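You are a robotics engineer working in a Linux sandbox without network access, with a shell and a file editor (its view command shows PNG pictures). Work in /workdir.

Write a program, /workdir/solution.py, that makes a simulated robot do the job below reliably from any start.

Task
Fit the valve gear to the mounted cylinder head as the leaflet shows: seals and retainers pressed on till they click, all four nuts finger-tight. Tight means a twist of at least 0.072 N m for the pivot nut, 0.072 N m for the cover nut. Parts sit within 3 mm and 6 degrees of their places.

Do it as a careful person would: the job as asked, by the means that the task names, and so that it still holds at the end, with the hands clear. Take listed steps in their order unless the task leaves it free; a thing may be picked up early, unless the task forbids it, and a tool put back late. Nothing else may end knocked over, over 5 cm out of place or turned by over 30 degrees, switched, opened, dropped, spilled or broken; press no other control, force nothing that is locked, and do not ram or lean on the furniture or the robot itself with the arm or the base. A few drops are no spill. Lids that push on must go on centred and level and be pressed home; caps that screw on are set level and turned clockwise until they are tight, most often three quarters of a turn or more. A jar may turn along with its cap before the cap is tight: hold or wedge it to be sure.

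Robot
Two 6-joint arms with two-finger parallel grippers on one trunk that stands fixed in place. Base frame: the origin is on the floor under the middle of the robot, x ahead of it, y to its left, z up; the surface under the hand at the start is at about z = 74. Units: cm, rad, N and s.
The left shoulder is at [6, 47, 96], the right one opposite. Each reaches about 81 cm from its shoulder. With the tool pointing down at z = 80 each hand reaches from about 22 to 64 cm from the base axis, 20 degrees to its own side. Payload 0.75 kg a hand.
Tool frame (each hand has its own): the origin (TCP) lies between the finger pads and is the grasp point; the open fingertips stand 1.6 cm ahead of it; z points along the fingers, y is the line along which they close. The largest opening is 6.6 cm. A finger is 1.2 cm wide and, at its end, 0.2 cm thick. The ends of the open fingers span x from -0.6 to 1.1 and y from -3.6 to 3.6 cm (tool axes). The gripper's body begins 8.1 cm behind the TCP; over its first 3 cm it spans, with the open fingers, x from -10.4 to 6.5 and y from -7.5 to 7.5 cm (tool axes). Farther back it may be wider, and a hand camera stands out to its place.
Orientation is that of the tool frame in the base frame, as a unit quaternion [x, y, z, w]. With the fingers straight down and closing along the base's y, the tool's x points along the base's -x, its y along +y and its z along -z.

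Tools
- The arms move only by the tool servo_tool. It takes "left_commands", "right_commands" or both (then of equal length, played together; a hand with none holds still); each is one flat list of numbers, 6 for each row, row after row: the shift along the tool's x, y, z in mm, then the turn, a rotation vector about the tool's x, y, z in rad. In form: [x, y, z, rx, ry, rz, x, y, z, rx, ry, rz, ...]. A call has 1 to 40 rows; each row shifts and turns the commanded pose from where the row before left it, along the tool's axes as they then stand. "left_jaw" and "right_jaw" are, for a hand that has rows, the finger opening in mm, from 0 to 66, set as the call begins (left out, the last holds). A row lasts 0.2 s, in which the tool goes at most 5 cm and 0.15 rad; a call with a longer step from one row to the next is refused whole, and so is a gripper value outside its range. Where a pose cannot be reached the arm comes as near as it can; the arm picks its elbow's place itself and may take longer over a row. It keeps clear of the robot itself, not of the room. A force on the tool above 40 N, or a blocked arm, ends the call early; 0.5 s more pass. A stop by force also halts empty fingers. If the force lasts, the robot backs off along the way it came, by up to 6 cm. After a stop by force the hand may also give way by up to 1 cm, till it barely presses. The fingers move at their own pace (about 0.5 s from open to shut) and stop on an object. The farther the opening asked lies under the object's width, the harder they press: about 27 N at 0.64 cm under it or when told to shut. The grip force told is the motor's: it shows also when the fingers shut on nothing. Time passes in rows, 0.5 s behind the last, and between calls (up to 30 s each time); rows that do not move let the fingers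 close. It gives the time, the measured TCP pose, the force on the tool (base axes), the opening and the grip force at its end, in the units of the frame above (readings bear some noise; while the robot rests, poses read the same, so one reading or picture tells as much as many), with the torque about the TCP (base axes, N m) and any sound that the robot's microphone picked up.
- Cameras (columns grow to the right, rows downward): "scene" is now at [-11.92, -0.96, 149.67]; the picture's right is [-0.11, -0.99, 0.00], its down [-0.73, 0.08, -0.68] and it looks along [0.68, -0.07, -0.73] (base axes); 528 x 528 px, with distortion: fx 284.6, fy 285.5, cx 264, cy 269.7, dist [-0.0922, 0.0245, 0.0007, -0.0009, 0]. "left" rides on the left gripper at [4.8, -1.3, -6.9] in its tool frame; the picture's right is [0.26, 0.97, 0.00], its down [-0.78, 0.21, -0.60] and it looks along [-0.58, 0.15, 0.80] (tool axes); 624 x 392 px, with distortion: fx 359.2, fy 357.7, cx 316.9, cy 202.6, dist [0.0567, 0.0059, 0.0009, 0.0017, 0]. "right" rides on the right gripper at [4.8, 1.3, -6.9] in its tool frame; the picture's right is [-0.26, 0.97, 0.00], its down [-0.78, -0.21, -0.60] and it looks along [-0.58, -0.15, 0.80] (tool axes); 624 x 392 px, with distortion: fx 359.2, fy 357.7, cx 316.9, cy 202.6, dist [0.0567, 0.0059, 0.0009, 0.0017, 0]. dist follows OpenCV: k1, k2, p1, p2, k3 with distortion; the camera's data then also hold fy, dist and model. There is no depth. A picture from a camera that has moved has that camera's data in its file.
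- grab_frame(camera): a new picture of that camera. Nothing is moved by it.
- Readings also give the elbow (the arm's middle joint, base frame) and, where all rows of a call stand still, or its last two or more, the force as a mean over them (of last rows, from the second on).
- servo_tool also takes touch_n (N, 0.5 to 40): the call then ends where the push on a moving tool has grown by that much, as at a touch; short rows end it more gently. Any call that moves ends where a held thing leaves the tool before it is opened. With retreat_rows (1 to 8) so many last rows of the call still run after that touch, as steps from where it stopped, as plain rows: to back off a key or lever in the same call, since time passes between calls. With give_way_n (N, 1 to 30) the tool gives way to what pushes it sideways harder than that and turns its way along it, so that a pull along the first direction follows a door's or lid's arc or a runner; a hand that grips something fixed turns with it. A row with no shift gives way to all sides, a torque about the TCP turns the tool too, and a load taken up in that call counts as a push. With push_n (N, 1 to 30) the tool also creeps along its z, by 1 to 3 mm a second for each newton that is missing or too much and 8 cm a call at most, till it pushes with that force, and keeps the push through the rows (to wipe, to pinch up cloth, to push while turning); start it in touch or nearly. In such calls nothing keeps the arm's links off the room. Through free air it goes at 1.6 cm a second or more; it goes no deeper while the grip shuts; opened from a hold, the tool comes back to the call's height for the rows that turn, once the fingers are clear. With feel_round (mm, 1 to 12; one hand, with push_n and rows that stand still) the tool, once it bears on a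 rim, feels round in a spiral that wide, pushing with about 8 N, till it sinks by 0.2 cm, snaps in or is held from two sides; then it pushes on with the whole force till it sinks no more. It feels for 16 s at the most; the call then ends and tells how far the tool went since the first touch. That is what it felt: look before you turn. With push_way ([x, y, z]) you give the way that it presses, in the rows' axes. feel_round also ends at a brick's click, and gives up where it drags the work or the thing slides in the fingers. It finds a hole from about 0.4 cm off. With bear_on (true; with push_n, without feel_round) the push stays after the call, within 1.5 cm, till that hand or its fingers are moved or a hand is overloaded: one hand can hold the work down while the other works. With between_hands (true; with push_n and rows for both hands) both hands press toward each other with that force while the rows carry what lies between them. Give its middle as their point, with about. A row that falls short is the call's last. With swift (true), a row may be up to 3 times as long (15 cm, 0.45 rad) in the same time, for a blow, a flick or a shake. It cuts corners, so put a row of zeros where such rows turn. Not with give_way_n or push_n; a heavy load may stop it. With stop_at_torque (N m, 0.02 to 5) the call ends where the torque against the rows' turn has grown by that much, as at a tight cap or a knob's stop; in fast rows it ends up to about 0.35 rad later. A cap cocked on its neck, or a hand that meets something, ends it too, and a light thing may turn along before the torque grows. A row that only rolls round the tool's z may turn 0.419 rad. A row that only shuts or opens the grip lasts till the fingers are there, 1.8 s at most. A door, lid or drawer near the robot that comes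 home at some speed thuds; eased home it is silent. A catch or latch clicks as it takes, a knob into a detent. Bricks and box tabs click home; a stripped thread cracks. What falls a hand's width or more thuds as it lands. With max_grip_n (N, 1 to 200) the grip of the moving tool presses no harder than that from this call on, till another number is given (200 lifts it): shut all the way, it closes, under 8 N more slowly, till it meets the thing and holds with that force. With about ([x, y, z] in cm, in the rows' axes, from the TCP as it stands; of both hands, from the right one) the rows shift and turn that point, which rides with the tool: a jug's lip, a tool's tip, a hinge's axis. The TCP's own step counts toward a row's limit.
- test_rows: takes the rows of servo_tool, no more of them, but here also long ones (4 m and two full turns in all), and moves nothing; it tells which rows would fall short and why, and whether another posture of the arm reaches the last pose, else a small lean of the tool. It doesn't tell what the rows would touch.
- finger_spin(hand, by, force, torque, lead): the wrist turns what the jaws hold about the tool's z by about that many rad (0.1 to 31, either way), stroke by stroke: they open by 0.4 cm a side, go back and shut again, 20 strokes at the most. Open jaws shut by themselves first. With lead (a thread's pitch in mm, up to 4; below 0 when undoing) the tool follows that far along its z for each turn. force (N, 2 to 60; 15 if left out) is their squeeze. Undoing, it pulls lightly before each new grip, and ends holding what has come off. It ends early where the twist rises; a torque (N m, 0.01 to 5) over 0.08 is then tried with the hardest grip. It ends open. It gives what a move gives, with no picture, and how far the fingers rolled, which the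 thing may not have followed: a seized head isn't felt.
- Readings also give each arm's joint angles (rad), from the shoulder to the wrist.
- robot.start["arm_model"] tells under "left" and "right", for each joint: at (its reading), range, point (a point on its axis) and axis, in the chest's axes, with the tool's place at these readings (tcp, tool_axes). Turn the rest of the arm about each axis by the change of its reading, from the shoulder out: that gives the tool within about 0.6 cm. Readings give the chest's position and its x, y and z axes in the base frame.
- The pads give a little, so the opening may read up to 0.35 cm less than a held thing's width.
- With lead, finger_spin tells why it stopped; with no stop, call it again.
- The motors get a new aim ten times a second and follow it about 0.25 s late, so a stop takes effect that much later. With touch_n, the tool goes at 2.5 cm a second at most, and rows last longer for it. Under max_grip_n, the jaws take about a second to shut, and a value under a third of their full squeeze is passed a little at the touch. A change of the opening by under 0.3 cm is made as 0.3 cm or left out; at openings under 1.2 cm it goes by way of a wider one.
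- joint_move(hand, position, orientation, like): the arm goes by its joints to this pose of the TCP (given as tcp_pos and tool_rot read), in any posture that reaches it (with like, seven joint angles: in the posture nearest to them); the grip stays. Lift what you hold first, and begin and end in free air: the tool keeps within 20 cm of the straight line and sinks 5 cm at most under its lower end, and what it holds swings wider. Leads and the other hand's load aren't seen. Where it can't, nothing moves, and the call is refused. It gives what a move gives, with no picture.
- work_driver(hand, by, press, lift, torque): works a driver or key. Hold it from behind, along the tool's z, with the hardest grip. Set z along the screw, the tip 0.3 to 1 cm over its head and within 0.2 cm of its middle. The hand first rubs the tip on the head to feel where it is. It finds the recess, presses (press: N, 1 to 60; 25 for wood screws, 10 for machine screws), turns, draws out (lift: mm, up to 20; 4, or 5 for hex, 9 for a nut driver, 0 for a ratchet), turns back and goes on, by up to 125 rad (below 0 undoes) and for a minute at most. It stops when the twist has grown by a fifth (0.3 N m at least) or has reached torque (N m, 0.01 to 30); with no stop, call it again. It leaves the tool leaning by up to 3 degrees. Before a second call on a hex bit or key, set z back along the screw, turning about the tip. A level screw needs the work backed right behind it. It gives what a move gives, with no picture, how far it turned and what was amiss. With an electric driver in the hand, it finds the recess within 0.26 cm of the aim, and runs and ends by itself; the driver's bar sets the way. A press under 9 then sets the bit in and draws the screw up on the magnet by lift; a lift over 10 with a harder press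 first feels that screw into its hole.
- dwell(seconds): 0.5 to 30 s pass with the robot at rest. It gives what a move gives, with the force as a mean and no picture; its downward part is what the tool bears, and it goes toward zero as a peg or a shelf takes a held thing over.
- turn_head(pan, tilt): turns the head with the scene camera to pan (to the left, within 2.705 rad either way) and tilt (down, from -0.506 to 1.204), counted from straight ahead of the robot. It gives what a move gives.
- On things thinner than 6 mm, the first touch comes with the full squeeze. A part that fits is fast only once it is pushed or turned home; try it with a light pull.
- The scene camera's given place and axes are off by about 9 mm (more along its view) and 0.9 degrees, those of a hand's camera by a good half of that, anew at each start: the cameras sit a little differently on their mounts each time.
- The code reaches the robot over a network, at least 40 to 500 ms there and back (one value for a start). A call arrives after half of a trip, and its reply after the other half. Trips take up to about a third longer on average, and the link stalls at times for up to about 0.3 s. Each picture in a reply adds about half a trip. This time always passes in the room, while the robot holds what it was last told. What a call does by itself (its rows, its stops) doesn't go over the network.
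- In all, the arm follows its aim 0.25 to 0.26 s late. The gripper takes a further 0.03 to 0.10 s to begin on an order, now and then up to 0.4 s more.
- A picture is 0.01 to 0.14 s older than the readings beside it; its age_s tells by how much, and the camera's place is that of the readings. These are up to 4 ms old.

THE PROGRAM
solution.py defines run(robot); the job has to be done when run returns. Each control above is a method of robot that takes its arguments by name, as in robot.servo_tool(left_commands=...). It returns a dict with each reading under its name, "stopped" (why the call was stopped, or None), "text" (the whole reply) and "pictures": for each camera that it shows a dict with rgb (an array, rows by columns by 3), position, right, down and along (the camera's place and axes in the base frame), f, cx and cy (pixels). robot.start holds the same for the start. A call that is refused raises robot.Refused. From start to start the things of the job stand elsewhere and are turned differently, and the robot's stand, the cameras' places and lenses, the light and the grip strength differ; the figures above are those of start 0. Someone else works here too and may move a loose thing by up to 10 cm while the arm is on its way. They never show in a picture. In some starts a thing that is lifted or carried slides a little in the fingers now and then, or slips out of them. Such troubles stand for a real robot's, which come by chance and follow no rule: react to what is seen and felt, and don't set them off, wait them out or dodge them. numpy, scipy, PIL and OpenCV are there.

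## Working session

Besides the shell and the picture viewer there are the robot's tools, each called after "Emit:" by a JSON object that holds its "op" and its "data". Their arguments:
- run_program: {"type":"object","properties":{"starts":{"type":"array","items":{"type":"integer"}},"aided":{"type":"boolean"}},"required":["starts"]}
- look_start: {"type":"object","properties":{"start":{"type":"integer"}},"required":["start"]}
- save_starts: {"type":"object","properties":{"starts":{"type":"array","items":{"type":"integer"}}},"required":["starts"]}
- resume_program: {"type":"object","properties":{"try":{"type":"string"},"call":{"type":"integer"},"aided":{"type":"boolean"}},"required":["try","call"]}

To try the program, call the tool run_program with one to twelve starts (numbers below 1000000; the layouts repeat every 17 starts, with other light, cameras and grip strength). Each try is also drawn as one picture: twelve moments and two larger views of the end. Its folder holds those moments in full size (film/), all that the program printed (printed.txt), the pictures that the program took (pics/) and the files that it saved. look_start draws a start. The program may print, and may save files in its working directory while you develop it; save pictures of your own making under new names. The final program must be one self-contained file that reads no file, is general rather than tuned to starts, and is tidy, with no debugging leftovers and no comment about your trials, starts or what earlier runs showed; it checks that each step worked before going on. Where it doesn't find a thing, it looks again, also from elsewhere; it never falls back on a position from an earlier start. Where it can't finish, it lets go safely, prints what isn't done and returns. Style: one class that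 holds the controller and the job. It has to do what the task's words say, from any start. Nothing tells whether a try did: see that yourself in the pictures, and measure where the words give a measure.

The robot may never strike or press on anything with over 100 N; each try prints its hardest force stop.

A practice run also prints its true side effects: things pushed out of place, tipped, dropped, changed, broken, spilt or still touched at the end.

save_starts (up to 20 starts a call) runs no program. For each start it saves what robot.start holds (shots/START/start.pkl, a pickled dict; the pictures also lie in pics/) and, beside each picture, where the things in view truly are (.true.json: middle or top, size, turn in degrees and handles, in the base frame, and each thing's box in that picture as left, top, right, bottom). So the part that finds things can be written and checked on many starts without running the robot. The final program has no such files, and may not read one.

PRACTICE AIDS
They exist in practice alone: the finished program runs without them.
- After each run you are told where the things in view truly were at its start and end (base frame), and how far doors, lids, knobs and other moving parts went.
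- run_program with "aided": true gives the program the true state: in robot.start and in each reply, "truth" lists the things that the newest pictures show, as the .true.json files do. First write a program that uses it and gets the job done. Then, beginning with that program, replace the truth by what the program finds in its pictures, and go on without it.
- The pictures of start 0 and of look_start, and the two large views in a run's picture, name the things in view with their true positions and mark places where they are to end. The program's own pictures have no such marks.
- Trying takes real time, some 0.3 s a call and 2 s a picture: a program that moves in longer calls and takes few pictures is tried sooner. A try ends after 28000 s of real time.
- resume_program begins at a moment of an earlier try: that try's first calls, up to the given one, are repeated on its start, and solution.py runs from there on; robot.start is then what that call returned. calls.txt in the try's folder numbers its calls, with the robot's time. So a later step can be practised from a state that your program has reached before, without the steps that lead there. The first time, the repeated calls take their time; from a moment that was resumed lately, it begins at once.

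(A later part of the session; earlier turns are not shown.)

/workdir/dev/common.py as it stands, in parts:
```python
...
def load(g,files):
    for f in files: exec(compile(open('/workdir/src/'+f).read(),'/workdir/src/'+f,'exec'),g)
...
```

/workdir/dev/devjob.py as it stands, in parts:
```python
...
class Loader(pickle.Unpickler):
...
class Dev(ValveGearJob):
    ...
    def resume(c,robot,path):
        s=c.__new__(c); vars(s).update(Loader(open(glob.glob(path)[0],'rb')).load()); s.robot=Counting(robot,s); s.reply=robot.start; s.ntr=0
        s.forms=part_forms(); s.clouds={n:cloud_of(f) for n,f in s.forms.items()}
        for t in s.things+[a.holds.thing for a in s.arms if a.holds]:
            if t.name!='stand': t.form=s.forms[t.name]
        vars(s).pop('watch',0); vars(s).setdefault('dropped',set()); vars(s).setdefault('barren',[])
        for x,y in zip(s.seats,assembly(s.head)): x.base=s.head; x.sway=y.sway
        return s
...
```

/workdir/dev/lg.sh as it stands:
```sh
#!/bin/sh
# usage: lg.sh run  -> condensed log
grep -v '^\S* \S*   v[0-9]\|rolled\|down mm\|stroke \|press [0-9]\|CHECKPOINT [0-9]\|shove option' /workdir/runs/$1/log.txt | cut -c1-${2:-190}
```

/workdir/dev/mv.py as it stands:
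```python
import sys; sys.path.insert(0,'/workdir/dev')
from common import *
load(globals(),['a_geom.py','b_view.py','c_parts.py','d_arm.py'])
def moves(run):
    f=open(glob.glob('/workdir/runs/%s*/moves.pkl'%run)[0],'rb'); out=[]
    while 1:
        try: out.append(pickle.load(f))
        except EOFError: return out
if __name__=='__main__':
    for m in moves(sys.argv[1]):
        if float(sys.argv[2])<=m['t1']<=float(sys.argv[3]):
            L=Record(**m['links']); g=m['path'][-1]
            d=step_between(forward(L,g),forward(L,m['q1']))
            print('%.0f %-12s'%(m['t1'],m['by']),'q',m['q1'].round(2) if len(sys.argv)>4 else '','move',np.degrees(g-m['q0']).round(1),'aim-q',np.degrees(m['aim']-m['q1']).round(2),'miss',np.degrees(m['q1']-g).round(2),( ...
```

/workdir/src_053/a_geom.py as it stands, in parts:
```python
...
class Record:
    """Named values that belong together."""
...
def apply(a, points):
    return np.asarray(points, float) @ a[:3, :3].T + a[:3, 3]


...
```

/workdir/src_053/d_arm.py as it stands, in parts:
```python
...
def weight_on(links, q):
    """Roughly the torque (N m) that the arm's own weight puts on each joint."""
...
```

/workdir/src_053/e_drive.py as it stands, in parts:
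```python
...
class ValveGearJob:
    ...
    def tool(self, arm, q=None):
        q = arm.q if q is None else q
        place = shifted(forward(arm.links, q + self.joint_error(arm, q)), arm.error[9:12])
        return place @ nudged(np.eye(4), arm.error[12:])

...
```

```bash
cd /workdir && cat /tmp/mv.py; cat dev/common.py | head -40; d=runs/053_start118; awk '/CHECKPOINT 12/{f=1} f' $d/log.txt | grep -v "^[0-9]* #[0-9]*   v[0-9]" | cut -c1-170 | head -90
```

```text
import sys; sys.path.insert(0,'/workdir/dev')
exec(open('/workdir/dev/devjob.py').read())
def moves(run):
    f=open('/workdir/runs/%s/moves.pkl'%run,'rb'); out=[]
    while 1:
        try: out.append(Loader(f).load())
        except EOFError: return out
run=sys.argv[1]; t0,t1=map(float,sys.argv[3:5])
J=Dev.resume(Record(start={'clock':0}),'/workdir/runs/%s/ck_%s.pkl'%(run,sys.argv[2]))
for t in J.things: print(t.name,t.pose[:3,3].round(2),end='; ')
print()
for m in moves(run):
    if t0<m['t0']<t1:
        arm=[a for a in J.arms if a.name==m['arm']][0]
        def tip(q): T=J.tool(arm,q); return (apply(T,[0,0,1.6])).round(2), round(bearing(T[:3,2])/DEG), round(180-lean_of(T)/DEG)
        print('%.0f'%m['t0'],m['arm'],m['by'],len(m['path']),'goal',*tip(m['path'][-1]),'got',*tip(m['q1']),m['ok'])
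import sys,glob,pickle,json
import numpy as np
np.set_printoptions(precision=2,suppress=True,linewidth=200)
def load(g,files):
    for f in files: exec(compile(open('/workdir/src/'+f).read(),'/workdir/src/'+f,'exec'),g)
def shots_of(run): return pickle.load(open(glob.glob(f'/workdir/runs/{run}*')[0]+'/log.pkl','rb'))
def tile(ims,cols,out):
    import cv2
    H=max(i.shape[0] for i in ims);W=max(i.shape[1] for i in ims)
    ims=[cv2.copyMakeBorder(i,0,H-i.shape[0],0,W-i.shape[1],0) for i in ims]
    while len(ims)%cols: ims.append(ims[0]*0)
    cv2.imwrite(out,np.vstack([np.hstack(ims[i:i+cols]) for i in range(0,len(ims),cols)]))
def draw(view,pix,sc=2,box=None,label='',gamma=1):
    import cv2
    if box is None: box=(0,0,*view.size)
    x0,y0,x1,y1=[int(v) for v in box]; x0=max(x0,0);y0=max(y0,0)
    im=((view.rgb[y0:y1,x0:x1,::-1]/255)**gamma*255).astype(np.uint8); im=cv2.resize(im,None,fx=sc,fy=sc,interpolation=cv2.INTER_CUBIC)
    cols=[(0,0,255),(0,200,0),(255,0,0),(255,0,255),(0,200,255)]
    for k,P in enumerate(pix):
        for u,v in P:
            a,b=int(round((u-x0+.5)*sc-.5)),int(round((v-y0+.5)*sc-.5))
            if 0<=a<im.shape[1]-1 and 0<=b<im.shape[0]-1: im[b:b+(2 if sc>2.5 else 1),a:a+(2 if sc>2.5 else 1)]=cols[k%5]
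    cv2.putText(im,label,(4,14),0,.45,(0,255,255),1)
    return im
1463 #685 CHECKPOINT 12 call 685
1463 #685 PLAN pivot nut [35.56  2.72] right t30 A c2.3 at[0. 0.] h101>71 
1477 #694 gripped pivot nut 1.32 33.0
1494 #703     on mm [-0.2 -0.8] z 13.68 deg [ 0.2  0.1 -0.2] F [-1. -2. 10.] w 1.3
1497 #704     turned mm [-0.5  0. ] z 13.7 deg [  0.5  -0.3 -60.3] F [-9. -9. -0.] w 1.3
1500 #706     pulled mm [-0.4 -0.1] z 13.72 deg [  0.1   0.2 -60.2] F [-2. -2. -5.] w 1.3 TRUE [ 0.5 -2.2 13.8] yaw -20 tilt 0
1506 #711 INSPECT v130 pivot nut score 0.93 sure 0.93 len 52 seat 0.59 other 0.93 [ 0.39 -2.21 13.69] yaw -20 tilt 1 False TRUE [ 0.5 -2.2 13.8] yaw -20 tilt 0
1506 #711 STROKES left [ 45.   -14.82 -74.82] 0
1524 #720    stroke 0 [1.34 1.34] 13.69 0.0 [ 8.7 -7.  -0.5]
1564 #738    stroke 4 [inf] 13.62 0.0 [-0.39  0.81 -1.94]
1583 #748    stroke 6 [1.34 1.34] 13.6 0.1 [ 7.2 -6.  -0.4]
1601 #756    stroke 8 [inf] 13.56 0.1 [ 0.1  -0.59 -1.2 ]
1616 #764    stroke 10 [inf] 13.53 0.2 [-3.1   4.48 -2.44]
1635 #774    stroke 12 [1.34 1.34] 13.51 0.3 [-5.6  4.2 -1. ]
1702 #804    stroke 18 [1.34 1.34] 13.39 0.3 [ 5.6 -4.1 -0.5]
1764 #832    stroke 24 [inf] 13.26 0.3 [ 1.09 -1.97 -1.17]
1780 #840    stroke 26 [inf] 13.24 0.4 [-6.03  9.15 -1.49]
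1780 #840 TROUBLE the fingers keep missing the pivot nut
1780 #840 CHECKPOINT t01 call 840
1786 #844 INSPECT v132 pivot nut score 0.91 sure 0.96 len 41 seat 0.96 other 0.53 [ 0.36 -2.18 13.27] yaw 18 tilt 1 True TRUE [ 0.5 -2.2 13.3] yaw 134 tilt 0
1786 #844 STROKES left [ 45.   -14.82 -74.82] 0
1799 #853    stroke 0 [inf] 13.27 0.0 [ 1.11 -1.78 -0.98]
1816 #862    stroke 2 [inf] 13.25 0.1 [-0.65  1.5  -1.69]
1842 #875    stroke 5 [inf] 13.21 0.2 [-0.87  0.85 -0.72]
1851 #880    stroke 6 [1.34 1.34] 13.21 0.3 [-8.7  6.4  0.4]
1915 #909    stroke 12 [inf] 13.08 0.3 [ 6.2  -8.45 -1.32]
1918 #912    stroke 13 [inf] 13.08 0.4 [ 2.68 -3.96 -0.43]
1918 #912 TROUBLE the fingers keep missing the pivot nut
1918 #912 CHECKPOINT t02 call 912
1925 #916 INSPECT v134 pivot nut score 0.90 sure 0.95 len 41 seat 0.95 other 0.59 [ 0.4  -2.19 13.05] yaw 16 tilt 1 True TRUE [ 0.5 -2.2 13.1] yaw -47 tilt 0
1925 #916 STROKES left [ 45.   -14.82 -74.82] 0
1942 #926    stroke 0 [0. 0.] 13.05 0.0 [-0.1  0.7  0.3]
2010 #957    stroke 6 [1.54 1.34] 13.05 -0.1 [ 7.  -6.8  0.4]
2026 #965    stroke 7 [1.34 1.43 1.52 1.47 1.34] 13.05 -0.1 [-7.3  6.4 -0.8]
2031 #969 INSPECT v136 pivot nut score 0.80 sure 0.85 len 30 seat 0.85 other 0.43 [ 0.39 -2.17 12.97] yaw 12 tilt 0 True TRUE [ 0.5 -2.2 13. ] yaw 12 tilt 0
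2031 #969 DONE pivot nut TRUE [ 0.5 -2.2 13. ] yaw 12 tilt 0
2031 #969 CHECKPOINT 13 call 969
2031 #969 PLAN gasket [ 58.64 -24.48] right t25 A c2.9 at[-4.7 -2.3] h88>91 
2053 #980 gripped gasket 0.59 6.9
2058 #983     rolled score 0.74 len 154 [ 0.7  0.2 -1. ] [-1.1 -0.  -0.6]
2061 #984 WATCH 0.42 0.14
2064 #985 FAILED Traceback (most recent call last):
  File "<string>", line 118, in main
  File "<string>", line 68, in install
  File "job", line 1955, in install
  File "job", line 1898, in fetch
  File "job", line 1864, in carry
  File "job", line 1306, in put_on
  File "job", line 1301, in bring_over
  File "job", line 1232, in take_aim
TypeError: 'NoneType' object is not callable

2064 #985 cpu 217.18
```

```bash
cd /workdir && python3 /tmp/mv.py 053_start118 13 1510 1640 | tail -n +2; echo; python3 /tmp/mv.py 053_start121 13 1480 1600 | tail -n +2
```

```text
1511 left travel 49 goal [56.07 -4.58 89.71] -50 45 got [55.98 -4.58 89.65] -50 45 True
1515 left tighten 2 goal [56.07 -4.56 88.19] -50 45 got [56.11 -4.5  88.08] -50 45 True
1517 left settle 1 goal [56.07 -4.56 87.89] -50 45 got [56.08 -4.61 87.81] -50 45 True
1520 left swing_to 8 goal [55.97 -4.61 87.88] -75 45 got [55.95 -4.63 87.75] -75 45 True
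1522 left swing_to 1 goal [55.97 -4.61 87.88] -75 45 got [55.97 -4.65 87.76] -75 45 True
1524 left swing_to 16 goal [56.15 -4.42 87.87] -15 45 got [56.17 -4.43 87.88] -15 45 True
1529 left swing_to 8 goal [56.11 -4.53 87.88] -40 45 got [56.12 -4.56 88.28] -40 45 True
1531 left swing_to 10 goal [55.97 -4.61 87.87] -75 45 got [55.99 -4.65 88.21] -75 45 True
1535 left swing_to 16 goal [56.15 -4.42 87.85] -15 45 got [56.18 -4.33 87.83] -15 45 True
1540 left swing_to 8 goal [56.11 -4.53 87.86] -40 45 got [56.07 -4.54 87.86] -40 45 True
1542 left swing_to 10 goal [55.97 -4.61 87.85] -75 45 got [55.94 -4.62 87.8 ] -75 45 True
1546 left swing_to 16 goal [56.15 -4.42 87.83] -15 45 got [56.13 -4.35 87.73] -15 45 True
1551 left swing_to 8 goal [56.11 -4.53 87.84] -40 45 got [56.08 -4.52 87.84] -40 45 True
1554 left swing_to 10 goal [55.97 -4.61 87.83] -75 45 got [55.94 -4.57 87.79] -74 45 True
1557 left swing_to 16 goal [56.15 -4.42 87.81] -15 45 got [56.15 -4.42 87.8 ] -15 45 True
1564 left swing_to 1 goal [56.15 -4.42 87.91] -15 45 got [56.19 -4.39 88.  ] -15 45 True
1566 left swing_to 8 goal [56.11 -4.53 87.91] -40 45 got [56.12 -4.57 88.16] -40 45 True
1568 left swing_to 10 goal [55.97 -4.61 87.91] -75 45 got [55.98 -4.67 88.12] -74 45 True
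1572 left swing_to 16 goal [56.15 -4.42 87.89] -15 45 got [56.14 -4.45 87.8 ] -15 45 True
1577 left swing_to 8 goal [56.11 -4.53 87.89] -40 45 got [56.1  -4.56 87.88] -40 45 True
1579 left swing_to 10 goal [55.97 -4.61 87.89] -75 45 got [55.94 -4.64 87.83] -75 45 True
1583 left swing_to 16 goal [56.15 -4.42 87.87] -15 45 got [56.17 -4.36 87.83] -15 45 True
1588 left swing_to 8 goal [56.11 -4.53 87.87] -40 45 got [56.11 -4.58 87.88] -40 45 True
1590 left swing_to 10 goal [55.97 -4.61 87.87] -75 45 got [55.97 -4.63 87.82] -75 45 True
1594 left swing_to 16 goal [56.15 -4.42 87.85] -15 45 got [56.15 -4.35 87.81] -15 45 True
1601 left swing_to 1 goal [56.15 -4.42 87.95] -15 45 got [56.17 -4.4  87.97] -15 45 True
1603 left swing_to 8 goal [56.11 -4.53 87.95] -40 45 got [56.09 -4.55 88.01] -40 45 True
1606 left swing_to 10 goal [55.97 -4.61 87.95] -75 45 got [55.94 -4.63 87.94] -75 45 True
1609 left swing_to 16 goal [56.15 -4.42 87.92] -15 45 got [56.21 -4.37 87.9 ] -15 45 True
1616 left swing_to 1 goal [56.15 -4.42 88.02] -15 45 got [56.24 -4.43 88.09] -15 45 True
1618 left swing_to 8 goal [56.11 -4.53 88.03] -40 45 got [56.15 -4.6  88.07] -40 45 True
1621 left swing_to 10 goal [55.97 -4.61 88.03] -75 45 got [55.96 -4.69 88.02] -75 45 True
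1624 left swing_to 16 goal [56.15 -4.42 88.01] -15 45 got [56.14 -4.39 87.93] -15 45 True
1630 left swing_to 8 goal [56.1  -4.53 88.01] -40 45 got [56.11 -4.56 88.03] -40 45 True
1632 left swing_to 10 goal [55.97 -4.61 88.01] -75 45 got [55.96 -4.64 87.98] -75 45 True
1635 left swing_to 16 goal [56.15 -4.42 88.01] -15 45 got [56.13 -4.45 87.94] -15 45 True

1483 right swing_to 8 goal [55.44  4.37 87.73] 50 45 got [55.4   4.3  87.59] 50 45 True
1485 right swing_to 10 goal [55.53  4.23 87.73] 15 45 got [55.45  4.22 87.58] 15 45 True
1489 right swing_to 16 goal [55.33  4.42 87.73] 75 45 got [55.23  4.43 87.67] 75 45 True
1494 right swing_to 8 goal [55.44  4.37 87.73] 50 45 got [55.42  4.32 87.75] 50 45 True
1496 right swing_to 10 goal [55.53  4.23 87.73] 15 45 got [55.51  4.22 87.74] 15 45 True
1500 right swing_to 16 goal [55.33  4.42 87.73] 75 45 got [55.27  4.34 87.65] 75 45 True
1505 right swing_to 8 goal [55.44  4.37 87.73] 50 45 got [55.37  4.25 87.47] 50 45 True
1507 right swing_to 10 goal [55.53  4.23 87.73] 15 45 got [55.4   4.21 87.46] 15 45 True
1511 right swing_to 16 goal [55.33  4.42 87.73] 75 45 got [55.25  4.36 87.7 ] 75 45 True
1516 right swing_to 8 goal [55.44  4.37 87.73] 50 45 got [55.38  4.29 87.77] 50 45 True
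1518 right swing_to 10 goal [55.53  4.23 87.73] 15 45 got [55.45  4.22 87.72] 15 45 True
1522 right swing_to 16 goal [55.33  4.42 87.73] 75 45 got [55.27  4.33 87.65] 75 45 True
1527 right swing_to 8 goal [55.44  4.37 87.73] 50 45 got [55.4   4.27 87.65] 50 44 True
1529 right swing_to 10 goal [55.53  4.23 87.73] 15 45 got [55.41  4.18 87.63] 15 45 True
1532 right swing_to 16 goal [55.33  4.42 87.73] 75 45 got [55.2   4.39 87.68] 75 45 True
1536 right settle 1 goal [55.33  4.42 87.73] 75 45 got [55.33  4.4  87.74] 75 45 True
1539 right swing_to 8 goal [55.44  4.37 87.73] 50 45 got [55.45  4.32 87.66] 50 44 True
1541 right swing_to 10 goal [55.53  4.23 87.73] 15 45 got [55.48  4.2  87.66] 15 45 True
1544 right swing_to 16 goal [55.33  4.42 87.73] 75 45 got [55.27  4.43 87.68] 75 45 True
1550 right swing_to 6 goal [55.44  4.37 87.73] 50 45 got [55.42  4.29 87.67] 50 44 True
1552 right swing_to 10 goal [55.53  4.23 87.73] 15 45 got [55.46  4.22 87.65] 15 45 True
1555 right swing_to 16 goal [55.33  4.42 87.73] 75 45 got [55.24  4.38 87.7 ] 75 45 True
1561 right swing_to 8 goal [55.44  4.37 87.73] 50 45 got [55.41  4.25 87.6 ] 50 44 True
1563 right swing_to 10 goal [55.53  4.23 87.73] 15 45 got [55.51  4.23 87.6 ] 15 45 True
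1567 right swing_to 16 goal [55.33  4.42 87.73] 75 45 got [55.28  4.42 87.72] 75 45 True
1572 right swing_to 1 goal [55.34  4.42 87.73] 73 45 got [55.33  4.4  87.77] 73 45 True
1573 right swing_to 4 goal [55.4   4.39 87.73] 60 45 got [55.37  4.29 87.81] 60 45 True
1575 right swing_to 4 goal [55.46  4.35 87.73] 45 45 got [55.4   4.3  87.82] 45 45 True
1577 right swing_to 4 goal [55.5   4.29 87.73] 30 45 got [55.48  4.29 87.8 ] 29 45 True
1578 right swing_to 4 goal [55.53  4.23 87.73] 15 45 got [55.49  4.22 87.81] 15 45 True
1581 right swing_to 16 goal [55.33  4.42 87.73] 75 45 got [55.18  4.46 87.61] 75 45 True
1584 right settle 1 goal [55.33  4.42 87.73] 75 45 got [55.22  4.43 87.65] 75 45 True
1587 right swing_to 1 goal [55.34  4.42 87.73] 73 45 got [55.33  4.34 87.64] 73 44 True
1588 right swing_to 4 goal [55.4   4.39 87.73] 60 45 got [55.38  4.27 87.66] 60 45 True
1589 right swing_to 4 goal [55.46  4.35 87.73] 45 45 got [55.41  4.27 87.7 ] 45 44 True
1591 right swing_to 4 goal [55.5   4.29 87.73] 30 45 got [55.44  4.28 87.71] 30 45 True
1592 right swing_to 4 goal [55.53  4.23 87.73] 15 45 got [55.5   4.24 87.71] 14 45 True
1595 right tighten 1 goal [55.53  4.23 88.93] 15 45 got [55.4   4.23 88.83] 14 45 True
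1596 right tighten 5 goal [53.36  3.71 92.96] 14 45 got [53.32  3.8  93.19] 14 45 True
1598 right travel 32 goal [47.39 -1.42 95.72] 46 20 got [47.34 -1.36 95.89] 45 20 True
```

```bash
cd /workdir && cat > /tmp/sk.py <<'E'
import sys; sys.path.insert(0,'/workdir/dev')
exec(open('/workdir/dev/devjob.py').read())
def moves(run):
    f=open('/workdir/runs/%s/moves.pkl'%run,'rb'); out=[]
    while 1:
        try: out.append(Loader(f).load())
        except EOFError: return out
run=sys.argv[1]; t0,t1=map(float,sys.argv[3:5])
J=Dev.resume(Record(start={'clock':0}),'/workdir/runs/%s/ck_%s.pkl'%(run,sys.argv[2]))
M=moves(run)
for p,m in zip(M,M[1:]):
    if t0<m['t0']<t1 and m['t0']-p['t1']>.9 and m['arm']==p['arm']:
        arm=[a for a in J.arms if a.name==m['arm']][0]
        tip=lambda q:apply(J.tool(arm,q),[0,0,1.6])
        print('%.0f'%m['t0'],p['by'],'dtip',(tip(m['q0'])-tip(p['q1'])).round(2),'dq',np.degrees(m['q0']-p['q1']).round(2),'way',p['way'].round(0),'aim-q before',np.degrees(p['aim']-p['q1']).round(2),'after',np.degrees(m['a0']-m['q0']).round(2))
print(np.degrees(m['lag']),weight_on(arm.links,m['q0']))
E
python3 /tmp/sk.py 053_start118 13 1510 1640
```

```text
1520 settle dtip [-0.03  0.03 -0.03] dq [ 0.07  0.01 -0.03 -0.41  0.2   0.33] way [-1.  1.  0.  0. -1. -1.] aim-q before [-0.17 -0.53 -0.19  0.09 -0.32 -0.11] after [-0.13 -1.87 -0.07  0.6  -0.69 -0.54]
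1524 swing_to dtip [ 0.08  0.07 -0.4 ] dq [ 0.07  0.2   0.33 -0.16 -0.44 -0.01] way [ 1.  1. -1.  1.  1.  1.] aim-q before [ 0.14 -0.6  -0.55  0.25 -0.01  0.03] after [-0.13 -2.11 -0.43  0.15  0.07 -0.2 ]
1529 swing_to dtip [-0.02 -0.03  0.37] dq [ 0.02 -0.48  0.32 -0.16 -0.15  0.12] way [-1.  1. -1.  1.  1. -1.] aim-q before [-0.29 -0.1  -1.35  0.55  0.51  0.04] after [-0.08 -1.43 -0.41  0.61 -0.24 -0.32]
1535 swing_to dtip [ 0.    0.06 -0.36] dq [ 0.02  0.17  0.25 -0.02 -0.19 -0.12] way [ 1.  1. -1. -1.  1.  1.] aim-q before [ 0.14 -0.34 -0.22 -0.35 -0.37  0.31] after [-0.08 -2.08 -0.35  0.01 -0.19 -0.09]
1540 swing_to dtip [-0.06 -0.11 -0.  ] dq [-0.05  0.04 -0.09 -0.18 -0.09  0.07] way [-1.  1. -1.  1.  1. -1.] aim-q before [-0.25 -0.36 -0.81  0.43 -0.13 -0.1 ] after [-0.01 -1.96 -0.    0.63 -0.3  -0.27]
1546 swing_to dtip [ 0.08  0.11 -0.27] dq [ 0.09  0.13  0.2   0.02 -0.2  -0.21] way [ 1.  1. -1. -1.  1.  1.] aim-q before [ 0.18 -0.37 -0.8  -0.32  0.03  0.14] after [-0.14 -2.03 -0.29 -0.03 -0.17  0.  ]
1551 swing_to dtip [-0.01 -0.1   0.08] dq [-0.07  0.1  -0.27  0.1   0.02  0.05] way [-1.  1. -1.  1.  1. -1.] aim-q before [-0.34  0.07 -1.75  0.73  0.57 -0.12] after [ 0.02 -2.01  0.17  0.35 -0.4  -0.25]
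1557 swing_to dtip [0.09 0.04 0.03] dq [ 0.04  0.11 -0.31  0.26  0.13 -0.51] way [ 1.  1. -1. -1.  1.  1.] aim-q before [ 0.15  0.09 -1.8   0.03  0.7  -0.26] after [-0.09 -2.02  0.22 -0.27 -0.5   0.3 ]
1564 swing_to dtip [-0.07  0.02 -0.36] dq [-0.07  0.14  0.36  0.28 -0.17 -0.23] way [-1.  1. -1.  1.  1. -1.] aim-q before [-0.23 -0.54 -0.39  0.74 -0.29 -0.44] after [ 0.02 -2.06 -0.45  0.16 -0.21  0.03]
1566 swing_to dtip [-0.01 -0.1   0.15] dq [-0.01 -0.01 -0.21 -0.18 -0.04  0.23] way [ 1. -1. -1. -1.  1.  1.] aim-q before [ 0.05 -3.44 -0.    0.59 -0.59 -0.56] after [-0.04 -1.9   0.12  0.63 -0.35 -0.43]
1572 swing_to dtip [ 0.05  0.06 -0.23] dq [ 0.03  0.18 -0.01  0.15 -0.08 -0.39] way [ 1.  1. -1. -1.  1.  1.] aim-q before [ 0.17 -0.12 -1.   -0.02  0.32  0.05] after [-0.09 -2.09 -0.09 -0.16 -0.3   0.19]
1577 swing_to dtip [ 0.02 -0.02  0.04] dq [ 0.02 -0.21  0.4   0.09 -0.36 -0.08] way [-1.  1. -1.  1.  1. -1.] aim-q before [-0.2  -0.34 -1.04  0.39  0.28 -0.12] after [-0.08 -1.71 -0.49  0.36 -0.02 -0.12]
1583 swing_to dtip [ 0.14  0.05 -0.12] dq [ 0.07  0.3  -0.38  0.18  0.02 -0.39] way [ 1.  1. -1. -1.  1.  1.] aim-q before [ 0.22 -0.3  -0.98 -0.31  0.25  0.02] after [-0.12 -2.2   0.29 -0.19 -0.4   0.19]
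1588 swing_to dtip [ 0.04 -0.1   0.  ] dq [-0.04  0.04  0.08  0.29 -0.39 -0.28] way [-1.  1. -1.  1.  1. -1.] aim-q before [-0.23 -0.28 -1.04  0.31  0.08  0.15] after [-0.01 -1.95 -0.18  0.16  0.01  0.08]
1594 swing_to dtip [0.08 0.06 0.02] dq [ 0.04  0.12 -0.35  0.31  0.22 -0.57] way [ 1.  1. -1. -1.  1.  1.] aim-q before [ 0.12 -0.47 -0.69 -0.03  0.04 -0.06] after [-0.1  -2.03  0.26 -0.32 -0.59  0.36]
1601 swing_to dtip [-0.13 -0.06 -0.35] dq [-0.05  0.07  0.39 -0.18 -0.28 -0.13] way [-1.  1. -1.  1.  1. -1.] aim-q before [-0.34 -0.22 -0.99  0.94  0.04 -0.91] after [-0.01 -1.98 -0.48  0.63 -0.11 -0.08]
1603 swing_to dtip [ 0.01 -0.05 -0.02] dq [ 0.03  0.01  0.05 -0.11 -0.24  0.23] way [-1.  1. -1.  1.  1. -1.] aim-q before [-0.29 -0.36 -0.69  0.78 -0.07 -0.17] after [-0.08 -1.92 -0.14  0.56 -0.15 -0.44]
1609 swing_to dtip [ 0.14  0.19 -0.09] dq [ 0.15  0.11 -0.18  0.29  0.2  -0.7 ] way [ 1.  1. -1. -1.  1.  1.] aim-q before [ 0.19 -0.29 -0.91 -0.27  0.13 -0.04] after [-0.21 -2.02  0.09 -0.3  -0.58  0.49]
1616 swing_to dtip [-0.08 -0.1   0.06] dq [-0.05  0.03 -0.23 -0.31  0.11  0.52] way [-1.  1. -1.  1.  1. -1.] aim-q before [-0.31 -0.33 -0.92  0.56  0.15 -0.59] after [-0.01 -1.95  0.13  0.76 -0.49 -0.73]
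1618 swing_to dtip [-0.03 -0.04 -0.07] dq [ 0.1   0.1  -0.27 -0.71  0.1   0.38] way [-1.  1. -1.  1.  1. -1.] aim-q before [-0.26 -0.69 -0.04  0.6  -0.33 -0.36] after [-0.15 -2.02  0.17  1.16 -0.49 -0.59]
1624 swing_to dtip [ 0.01  0.05 -0.49] dq [ 0.04  0.41  0.01 -0.05 -0.09 -0.11] way [ 1.  1. -1. -1.  1.  1.] aim-q before [ 0.15 -0.5  -0.6   0.02  0.07  0.05] after [-0.09 -2.32 -0.11  0.04 -0.29 -0.09]
1630 swing_to dtip [ 0.02 -0.08  0.06] dq [ 0.01 -0.08  0.12 -0.01 -0.31  0.21] way [-1.  1. -1.  1.  1. -1.] aim-q before [-0.24 -0.52 -0.52  0.72 -0.27 -0.5 ] after [-0.06 -1.83 -0.21  0.46 -0.08 -0.42]
1635 swing_to dtip [0.07 0.12 0.1 ] dq [ 0.05  0.02 -0.38  0.52  0.42 -0.91] way [ 1.  1. -1. -1.  1.  1.] aim-q before [ 0.15 -0.43 -0.71 -0.12  0.05 -0.04] after [-0.11 -1.93  0.29 -0.53 -0.8   0.71]
[[-0.48  0.16  0.    0.  ]
 [-0.88  0.76 -0.15  0.06]
 [ 0.71  0.38 -0.    0.  ]
 [ 0.47  0.16 -0.55  0.  ]
 [-0.14  0.17 -0.48  0.  ]
 [-0.73  0.17  0.    0.  ]] [ 0.    2.67  4.5   0.02  0.11 -0.  ]
```

```bash
cd /workdir && sh dev/lg.sh 053_start120 200 | grep -v "INSPECT\|over 1\|past mm\|PRESS\|swung" | head -70; echo ======; sh dev/lg.sh 053_start117 200 | grep -B8 -A12 "missed the rod"
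```

```text
8 #5 head [49.77 22.29] 0.72 leaflet [77.27 14.58] 0.95
33 #13 fingers [0.74 0.76 0.71 0.73] [0.91 0.93 0.92 0.91]
70 #23 fingers [0.73 0.71 0.65 0.73] [0.75 0.74 0.75 0.75]
83 #25    finds [('sticks', 0.84, 0), ('plate', 1.03, 0), ('rocker', 1.03, 0), ('cover nut', 1.02, 0)]
83 #25 explored right 828.63 {'seal': 2, 'spring': 2, 'retainer': 2, 'rod': 2, 'rocker': 1, 'pivot nut': 2, 'gasket': 1, 'cover': 1, 'cover nut': 1}
94 #27    finds [('rack', 0.87, 0), ('rocker', 1.02, 0), ('retainer', 1.01, 0), ('seal', 0.97, 0)]
94 #27 explored right 752.1 {'seal': 1, 'spring': 2, 'retainer': 1, 'rod': 1, 'rocker': 1, 'pivot nut': 2, 'gasket': 1, 'cover': 1, 'cover nut': 1}
107 #29    finds [('gasket', 0.94, 0), ('sticks', 0.93, 0), ('rocker', 1.08, 0), ('cover nut', 1.04, 0), ('retainer', 0.91, 0)]
107 #29 explored right 674.44 {'seal': 1, 'spring': 2, 'rod': 1, 'rocker': 1, 'pivot nut': 2, 'cover': 1, 'cover nut': 1}
120 #32    finds [('seal', 1.02, 0), ('pivot nut', 1.0, 0), ('pivot nut', 0.99, 0), ('spring', 0.98, 0), ('spring', 0.88, 0)]
120 #32 explored left 567.69 {'rocker': 1, 'cover': 1, 'cover nut': 1}
124 #34    finds [('cover', 0.86, 0), ('spring', 1.01, 0), ('spring', 1.01, 0), ('seal', 0.81, 0)]
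124 #34 explored left 511.39 {'rocker': 1, 'cover nut': 1}
128 #36    finds [('rocker', 1.05, 0), ('seal', 1.01, 0), ('retainer', 0.86, 0), ('seal', 0.66, 0)]
128 #36 explored left 445.58 {'rocker': 1, 'cover nut': 1}
134 #38    finds [('retainer', 1.17, 0), ('cover nut', 1.03, 0), ('cover nut', 0.94, 0)]
134 #38 explored left 377.84 {'rocker': 1}
138 #40    finds [('sticks', 0.94, 0), ('gasket', 0.75, 0), ('cover nut', 1.11, 0), ('rocker', 0.94, 0), ('plate', 0.93, 0), ('retainer', 0.59, 0)]
138 #40 explored left 323.23 {}
144 #42    finds [('cover', 0.78, 0), ('pivot nut', 1.0, 0), ('spring', 1.0, 0), ('spring', 0.78, 0)]
144 #42 explored left 291.04 {}
149 #44    finds [('cover', 0.91, 0), ('seal', 1.06, 0), ('spring', 0.88, 0), ('spring', 0.88, 0)]
149 #44 explored left 270.98 {}
160 #47    finds [('cover', 0.88, 0), ('seal', 1.05, 0), ('spring', 1.05, 0), ('pivot nut', 0.95, 0)]
160 #47 explored left 258.87 {}
171 #49    finds [('cover', 0.98, 0), ('spring', 0.87, 0), ('cover nut', 0.62, 0)]
171 #49 explored left 250.09 {}
182 #51    finds [('seal', 1.05, 0), ('pivot nut', 1.03, 0)]
182 #51 explored left 226.57 {}
191 #53    finds [('cover', 0.94, 0), ('retainer', 0.58, 0)]
191 #53 explored left 223.76 {}
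196 #55    finds [('cover', 1.07, 0), ('pivot nut', 0.97, 0), ('seal', 0.96, 0), ('spring', 0.83, 0)]
196 #55 explored left 220.35 {}
205 #57    finds [('cover', 0.95, 0), ('seal', 1.05, 0), ('spring', 1.01, 0)]
205 #57 explored left 218.85 {'pivot nut': 1}
216 #59    finds [('cover', 1.03, 0), ('seal', 1.03, 0), ('pivot nut', 1.02, 0), ('rocker', 0.91, 0), ('spring', 0.79, 0)]
216 #59 explored left 217.42 {}
226 #61    finds [('cover', 1.11, 0), ('seal', 1.0, 0), ('spring', 0.87, 0)]
226 #61 explored left 217.24 {}
230 #63    finds [('cover', 0.98, 0), ('seal', 0.92, 0), ('spring', 0.63, 0)]
230 #63 explored left 217.23 {}
236 #65    finds [('cover', 1.03, 0)]
236 #65 explored left 217.22 {}
245 #67    finds [('plate', 0.98, 0), ('cover nut', 0.99, 0)]
245 #67 explored left 196.21 {}
254 #69    finds [('cover', 0.98, 0)]
254 #69 explored left 195.82 {}
254 #69 THINGS [('head', 1.0), ('leaflet', 1.0), ('plate', np.float64(1.03)), ('stand', 1.0), ('retainer', np.float64(1.01)), ('rod', 1.0), ('gasket', np.float64(0.94)), ('rocker', np.float64(1.08)), 
254 #69 PLAN seal [44.18 50.85] left t10 B c0.5 at[0. 0.] h-170>160 
267 #77 gripped seal 1.15 28.9
292 #95   !! servo_tool ['heard: snap']
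298 #98 DONE seal TRUE [-2.2  2.2  8.9] yaw -58 tilt 0
298 #98 PLAN seal [38.65 30.1 ] left t5 B c0.6 at[0. 0.] h-70>150 
311 #106 gripped seal 1.15 28.9
338 #123   !! servo_tool ['heard: snap']
344 #126 DONE seal TRUE [-2.2 -2.2  8.9] yaw -105 tilt 0
344 #126 PLAN spring [52.32 42.5 ] left t15 B c0.5 at[0. 0.] h180>-10 
356 #134 gripped spring 2.17 29.1
386 #150 DONE spring TRUE [-2.2  2.2  8.4] yaw -167 tilt 0
386 #150 PLAN spring [57.07 31.57] left t15 B c0.5 at[0. 0.] h-140>-50 
401 #158 gripped spring 2.17 29.1
431 #177 DONE spring TRUE [-2.2 -2.2  8.4] yaw 98 tilt 0
431 #177 PLAN retainer [37.66 22.39] left t5 B c0.6 at[0. 0.] h-20>150 
448 #185 gripped retainer 2.28 29.2
489 #212   !! servo_tool ['heard: snap']
494 #215 DONE retainer TRUE [-2.2  2.2 11.1] yaw -161 tilt 0
494 #215 PLAN retainer [34.18 -0.06] left t5 B c0.8 at[0. 0.] h120>40 
508 #225 gripped retainer 2.29 29.0
544 #249   !! servo_tool ['heard: snap']
549 #252 DONE retainer TRUE [-2.2 -2.2 11.1] yaw -138 tilt 0
======
951 #365     over 3.40 mm [-1.2 -0.5] z 3.76 deg [-0.1  0.   0.1] F [ 7.  0. -0.] w 0.46
968 #369     swung score 0.69 len 55 [-3.1 -1.   0.1] [-0.6  1.7 -0. ]
968 #369     past mm [3.  0.7] z 2.89 deg [ 0.2 -1.9  0.1] F [-1.  2. 13.] w 0.46 TRUE [-9.3 24.3  3.4] yaw -2 tilt 3
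972 #371     swung score 0.69 len 50 [-4. -0. -0.] [-0.   2.3 -0. ]
977 #373 PLAN rod [40.12 46.11] left t0 A c0.0 at[0. 0.] h-60>-20 
982 #375    lean 0.28 32.1 3.21 TRUE [-9.5 20.   0.4] yaw 0 tilt 0
985 #377    lean 0.14 64.9 2.04 TRUE [-9.5 20.   0.4] yaw 0 tilt 0
992 #381 gripped rod 0.0 26.1
994 #382 TROUBLE the fingers missed the rod
994 #382 CHECKPOINT t02 call 382
1002 #385    finds [('rocker', 0.94, 0), ('pivot nut', 0.98, 0), ('rod', 0.96, 90), ('cover nut', 0.96, 0), ('rocker', 0.77, 0)]
1015 #389    examined rod [35.5  43.63 74.3 ] [35.45 43.69 74.14] 1.09 90.45 TRUE [-14.1  21.5  -0.1] yaw 71 tilt 90
1015 #389 explored left 79.12 {'cover nut': 1}
1029 #391    finds [('cover nut', 0.92, 0)]
1029 #391 explored left 56.33 {'cover nut': 1}
1035 #393    finds [('rocker', 0.97, 0), ('rocker', 0.9, 0), ('cover nut', 0.98, 0), ('pivot nut', 0.94, 0)]
1035 #393 explored left 44.02 {'cover nut': 1}
1045 #395    finds [('cover', 0.95, 0)]
1045 #395 explored left 39.69 {'cover nut': 1}
1057 #397    finds [('cover', 0.56, 0), ('rocker', 0.57, 0)]
1057 #397 explored left 36.89 {'cover nut': 1}
```

```bash
cd /workdir && awk '/CHECKPOINT 07/{f=1} f' runs/053_start120/log.txt | grep -v "finds\|explored\|shove option" | cut -c1-180 | head -60; echo ======;  awk '/CHECKPOINT 07/{f=1} f' runs/053_start117/log.txt | grep -v "finds\|explored\|shove option" | cut -c1-180 | head -60
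```

```text
662 #313 CHECKPOINT 07 call 313
662 #313 SHOVE rocker [61.61 20.56] [-1.01  2.45  0.  ] left rod 20.0 True
662 #313   before TRUE [11.1 -1.1  0. ] yaw 67 tilt 0
684 #315   v85 stand score 0.92 len 125 sur 0.8 mm [-0.1 -0.2 -1.5] deg [-0.  -0.  -0.7]
684 #315    lean 0.8 15.76 0.28 TRUE [-9.5 24.   0.4] yaw 0 tilt 0
684 #315   v85 pivot nut score 0.06 len 11 sur 2.8 mm [16.8 21.9  8.4] deg [-1.1  0.3  5.2]
684 #315   v85 pivot nut score 0.06 len 11 sur 2.7 mm [16.7 22.1  8.1] deg [-1.   0.1  5.6]
687 #317   v86 stand score 0.89 len 140 sur 1.0 mm [-0.2 -0.1 -1.3] deg [-0.  -0.  -0.1]
687 #317    lean 0.79 28.34 0.2 TRUE [-9.5 24.   0.4] yaw 0 tilt 0
692 #321 gripped rod 0.46 28.5
702 #324   v87 rod score 0.81 len 31 sur 0.7 mm [0.6 0.3 0.3] deg [ 0.2 -0.4 -0.1]
702 #324     swung score 0.81 len 31 [0.6 0.3 0.3] [ 0.2 -0.4 -0.1]
702 #324   v87 rocker score 0.76 len 90 sur 1.2 mm [-0.7  0.1 -2.7] deg [0.4 1.6 0.2]
702 #324   v87 head score 0.55 len 53 sur 0.5 mm [0.3 0.2 0. ] deg [ 0.   0.  -0.1]
702 #324   v87 head score 0.56 len 53 sur 0.4 mm [0.5 0.4 0.2] deg [ 0.1 -0.  -0.1]
702 #324 WATCH 0.3 0.16
706 #326   v88 head score 0.71 len 411 sur 0.6 mm [ 0.4 -0.5  0.7] deg [ 0. -0.  0.]
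706 #327   v89 rod score 0.82 len 31 sur 0.1 mm [-0.  -0.1  0. ] deg [-0.   0.  -0.1]
706 #327     swung score 0.82 len 31 [-0.  -0.1  0. ] [-0.   0.  -0.1]
706 #327   v89 head score 0.57 len 59 sur 0.9 mm [0.7 0.2 0.1] deg [-0.1 -0.  -0.1]
706 #327   v89 head score 0.58 len 59 sur 0.6 mm [1.1 0.5 0.8] deg [ 0.  -0.1 -0.2]
706 #327   v88 rod score 0.86 len 45 sur 0.4 mm [-0.5  0.2 -0.2] deg [-0.1 -0.   0. ]
706 #327     swung score 0.86 len 45 [-0.5  0.2 -0.2] [-0.1 -0.   0. ]
706 #327     crossed 0.83 0.86 45.69 [-0.29  0.07 -0.33 -0.05 -0.02 -0.1 ]
734 #336   v90 rod score 0.84 len 30 sur 1.0 mm [ 0.2 -0.1  0. ] deg [ 0.1 -0.1  0. ]
734 #336     swung score 0.84 len 30 [ 0.2 -0.1  0. ] [ 0.1 -0.1  0. ]
734 #336   v90 head score 0.71 len 261 sur 0.6 mm [ 0.2 -0.4 -0.2] deg [-0.   0.1 -0. ]
737 #338   v91 rod score 0.91 len 30 sur 0.2 mm [-0.2 -0.2  0. ] deg [-0.1  0.1 -0.1]
737 #338     swung score 0.91 len 30 [-0.2 -0.2  0. ] [-0.1  0.1 -0.1]
737 #338   v91 head score 0.74 len 448 sur 0.9 mm [-0.6 -0.3 -0.6] deg [0.1 0.4 0. ]
737 #338   after TRUE [10.4  0.   0. ] yaw 57 tilt 0 expected [11.06 -1.07]
737 #338 SHOVE rocker [60.92 21.65] [0.01 4.15 0.  ] left rod 19.83 True
737 #338   before TRUE [10.4  0.   0. ] yaw 57 tilt 0
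757 #340   v92 rod score 0.79 len 31 sur 0.2 mm [0.1 0.2 0. ] deg [ 0.1 -0.1 -0. ]
757 #340     swung score 0.79 len 31 [0.1 0.2 0. ] [ 0.1 -0.1 -0. ]
757 #340   v92 rocker score 0.78 len 110 sur 1.0 mm [-0.5 -0.1 -2.9] deg [0.2 1.1 0.6]
757 #340   v92 head score 0.62 len 140 sur 1.1 mm [ 0.5 -0.4 -0. ] deg [-0.3  0.  -0.1]
757 #340 WATCH 0.3 0.15
762 #342   v93 head score 0.75 len 424 sur 1.1 mm [-1.  -0.5 -0. ] deg [-0.1  0.1  0.3]
762 #343   v94 rod score 0.82 len 31 sur 0.1 mm [ 0.1 -0.1  0. ] deg [-0. -0. -0.]
762 #343     swung score 0.82 len 31 [ 0.1 -0.1  0. ] [-0. -0. -0.]
762 #343   v94 head score 0.65 len 137 sur 1.0 mm [ 0.6 -0.1 -0.1] deg [-0.2 -0.1 -0.2]
762 #343   v93 rod score 0.79 len 57 sur 0.3 mm [-0.2 -0.4 -0.3] deg [-0.2 -0.1 -0. ]
762 #343     swung score 0.79 len 57 [-0.2 -0.4 -0.3] [-0.2 -0.1 -0. ]
762 #343     crossed 0.83 0.79 57.79 [-0.05 -0.06 -0.48 -0.06 -0.06 -0.04]
790 #352   v95 rod score 0.87 len 30 sur 0.4 mm [-0.1  0.2 -0.1] deg [ 0.2 -0.  -0. ]
790 #352     swung score 0.87 len 30 [-0.1  0.2 -0.1] [ 0.2 -0.  -0. ]
790 #352   v95 head score 0.76 len 584 sur 0.3 mm [-0.1  0.2 -0. ] deg [ 0.1  0.  -0.1]
800 #354   v96 rod score 0.92 len 30 sur 0.1 mm [-0.   0.2  0. ] deg [ 0.1  0.  -0. ]
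800 #354     swung score 0.92 len 30 [-0.   0.2  0. ] [ 0.1  0.  -0. ]
800 #354   v96 head score 0.65 len 11 sur 1.5 mm [-1.5 -0.3 -0.5] deg [ 0. -0.  0.]
809 #356   v97 rod score 0.87 len 29 sur 0.2 mm [-0.2  0.2 -0.1] deg [ 0.1  0.1 -0. ]
809 #356     swung score 0.87 len 29 [-0.2  0.2 -0.1] [ 0.1  0.1 -0. ]
809 #356   v97 head score 0.77 len 571 sur 1.0 mm [ 0.3  0.9 -0.3] deg [ 0.2 -0.1 -0.1]
809 #356   after TRUE [9.5 2.  0. ] yaw 46 tilt 0 expected [10.37  0.01]
809 #356 SHOVE rocker [59.97 23.7 ] [1.59 3.83 0.  ] left rod 19.9 True
809 #356   before TRUE [9.5 2.  0. ] yaw 46 tilt 0
830 #358   v98 rod score 0.90 len 29 sur 0.3 mm [-0.4 -0.2  0. ] deg [-0.1  0.2 -0. ]
830 #358     swung score 0.90 len 29 [-0.4 -0.2  0. ] [-0.1  0.2 -0. ]
830 #358   v98 rocker score 0.77 len 98 sur 1.2 mm [ 0.  -0.1 -2.7] deg [1.2 1.  1.7]
======
704 #294 CHECKPOINT 07 call 294
704 #294 SHOVE cover nut [59.97 14.41] [ 0.03 -4.15  0.  ] left rod 20.0 False
704 #294   before TRUE [10.  -7.8  0. ] yaw 25 tilt 0
742 #296   v73 stand score 0.78 len 119 sur 1.3 mm [-0.9 -0.6  0.3] deg [ 0.2  0.1 -0.1]
742 #296    lean 0.69 43.77 0.49 TRUE [-9.5 24.   0.4] yaw 0 tilt 0
742 #296   v73 cover nut score 0.81 len 30 sur 0.6 mm [ 0.5 -0.2  4.2] deg [ 0.6 -2.7 -1.5]
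745 #298   v74 stand score 0.87 len 136 sur 0.6 mm [-0.1  0.1 -0.1] deg [ 0.3 -0.2 -0.1]
745 #298    lean 0.66 76.75 0.36 TRUE [-9.5 24.   0.4] yaw 0 tilt 0
752 #302 gripped rod 0.46 33.5
759 #305   v75 rod score 0.90 len 60 sur 1.6 mm [ 1.3 -0.9 -0.6] deg [-0.4 -0.3 -0.3]
759 #305     swung score 0.93 len 63 [ 4.8 -2.8 -0.6] [-1.3 -2.  -0.4]
759 #305   v75 cover nut score 0.24 len 13 sur 2.5 mm [21.8 12.4  2.4] deg [ 0.9 -0.1 -4.6]
759 #305   v75 cover nut score 0.11 len 40 sur 3.5 mm [28.  13.7 12.3] deg [-2.  -1.6 -6.7]
759 #305   v75 head score 0.00 len 0 sur 0.0 mm [0. 0. 0.] deg [0. 0. 0.]
759 #305 WATCH 0.34 0.12
764 #307   v76 head score 0.67 len 359 sur 1.6 mm [1.  0.8 1.5] deg [-0.3  0.2  0.1]
764 #308   v77 rod score 0.94 len 63 sur 0.2 mm [-0.2  0.  -0. ] deg [-0.   0.1 -0. ]
764 #308     swung score 0.94 len 63 [-0.2  0.  -0. ] [-0.   0.1 -0. ]
764 #308   v77 head score 0.00 len 0 sur 0.0 mm [0. 0. 0.] deg [0. 0. 0.]
764 #308   v76 rod score 0.74 len 71 sur 1.7 mm [-4.3  2.6 -0.3] deg [1.1 1.4 0.5]
764 #308     swung score 0.74 len 71 [-4.3  2.6 -0.3] [1.1 1.4 0.5]
764 #308     crossed 0.94 0.74 71.95 [-4.3   2.32  0.37  0.99  1.8  -0.21]
790 #316   v78 rod score 0.80 len 61 sur 0.5 mm [0.4 0.2 0.8] deg [ 0.1 -0.6  0. ]
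790 #316     swung score 0.80 len 61 [0.4 0.2 0.8] [ 0.1 -0.6  0. ]
790 #316   v78 head score 0.78 len 158 sur 1.5 mm [ 1.  -0.5  0.3] deg [-0.  -0.6  0. ]
800 #318   v79 rod score 0.64 len 61 sur 1.4 mm [-0.3  0.8 -2. ] deg [ 1.2 -0.1 -0.1]
800 #318     swung score 0.64 len 61 [-0.3  0.8 -2. ] [ 1.2 -0.1 -0.1]
800 #318   v79 head score 0.00 len 0 sur 0.0 mm [0. 0. 0.] deg [0. 0. 0.]
812 #320   v80 rod score 0.89 len 61 sur 0.4 mm [ 0.1 -0.   0.3] deg [ 0.  -0.2 -0.1]
812 #320     swung score 0.89 len 61 [ 0.1 -0.   0.3] [ 0.  -0.2 -0.1]
812 #320   v80 head score 0.00 len 0 sur 0.0 mm [0. 0. 0.] deg [0. 0. 0.]
816 #322   v81 rod score 0.79 len 61 sur 0.5 mm [0.3 0.1 0.8] deg [-0.  -0.5 -0. ]
816 #322     swung score 0.79 len 61 [0.3 0.1 0.8] [-0.  -0.5 -0. ]
816 #322   v81 head score 0.75 len 362 sur 0.8 mm [ 0.5  0.1 -0.2] deg [ 0.3 -0.   0.1]
830 #325   v82 rod score 0.60 len 62 sur 1.5 mm [-0.6  2.1 -2.7] deg [ 1.9  0.  -0.3]
830 #325     swung score 0.66 len 63 [-1.5  5.3 -6.4] [ 4.5  0.3 -0.7]
830 #325   v82 head score 0.00 len 0 sur 0.0 mm [0. 0. 0.] deg [0. 0. 0.]
835 #327   v83 rod score 0.78 len 64 sur 1.2 mm [ 2.4  1.2 -0.6] deg [ 0.6 -1.4 -0.4]
835 #327     swung score 0.78 len 64 [ 2.4  1.2 -0.6] [ 0.6 -1.4 -0.4]
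835 #327   v83 head score 0.71 len 274 sur 1.5 mm [ 0.2 -1.4  0.8] deg [ 0.  -0.  -0.2]
835 #327   after TRUE [  9.3 -10.8   0. ] yaw 4 tilt 0 expected [ 10.21 -11.27]
835 #328   v84 rod score 0.78 len 65 sur 0.7 mm [ 1.1  0.4 -0.2] deg [ 0.1 -0.6 -0.2]
835 #328     swung score 0.78 len 65 [ 1.1  0.4 -0.2] [ 0.1 -0.6 -0.2]
851 #330   v85 rod score 0.73 len 42 sur 0.6 mm [ 0.5  1.1 -0. ] deg [ 0.6 -0.3 -0. ]
851 #330     swung score 0.74 len 54 [ 1.8  2.3 -0.2] [ 1.3 -0.9 -0. ]
851 #330   v85 stand score 0.80 len 105 sur 0.6 mm [-0.3 -0.3 -0.1] deg [ 0.1 -0.1 -0. ]
853 #331 WATCH 0.34 inf
853 #332   v86 rod score 0.68 len 64 sur 0.5 mm [0.2 0.1 0.1] deg [ 0.  -0.2  0. ]
853 #332     swung score 0.68 len 64 [0.2 0.1 0.1] [ 0.  -0.2  0. ]
853 #332   v86 stand score 0.86 len 100 sur 0.9 mm [-0.6 -0.3 -0.7] deg [-0.2  0.1  0.2]
859 #336     over 3.40 mm [-0.9 -0.6] z 3.67 deg [ 0.   0.3 -0. ] F [ 0. -0.  2.] w 0.46
877 #340   v87 rod score 0.72 len 63 sur 0.9 mm [0.5 0.9 0. ] deg [ 0.5 -0.5 -0. ]
877 #340     swung score 0.72 len 63 [0.5 0.9 0. ] [ 0.5 -0.5 -0. ]
877 #340   v87 stand score 0.82 len 132 sur 0.7 mm [-0.2 -0.2 -0.8] deg [-0.1 -0.2 -0. ]
877 #340     past mm [-1.5 -0.4] z 3.17 deg [-0.3  0.7  0.3] F [-4. -1. 13.] w 0.46 TRUE [-9.1 24.4  3.4] yaw 1 tilt 6
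879 #342   v88 rod score 0.69 len 66 sur 0.6 mm [-0.7 -1.1 -0. ] deg [-0.6  0.4  0.1]
879 #342     swung score 0.69 len 66 [-0.7 -1.1 -0. ] [-0.6  0.4  0.1]
879 #342   v88 stand score 0.82 len 105 sur 0.9 mm [-0.4 -0.3 -1.3] deg [ 0.1 -0.1 -0.1]
881 #343     over 3.40 mm [0.  0.3] z 3.92 deg [ 0.   0.2 -0.2] F [-2.  0.  1.] w 0.46
899 #347   v89 rod score 0.66 len 65 sur 1.5 mm [-3.6 -0.4  0.1] deg [-0.2  2.1 -0.1]
```

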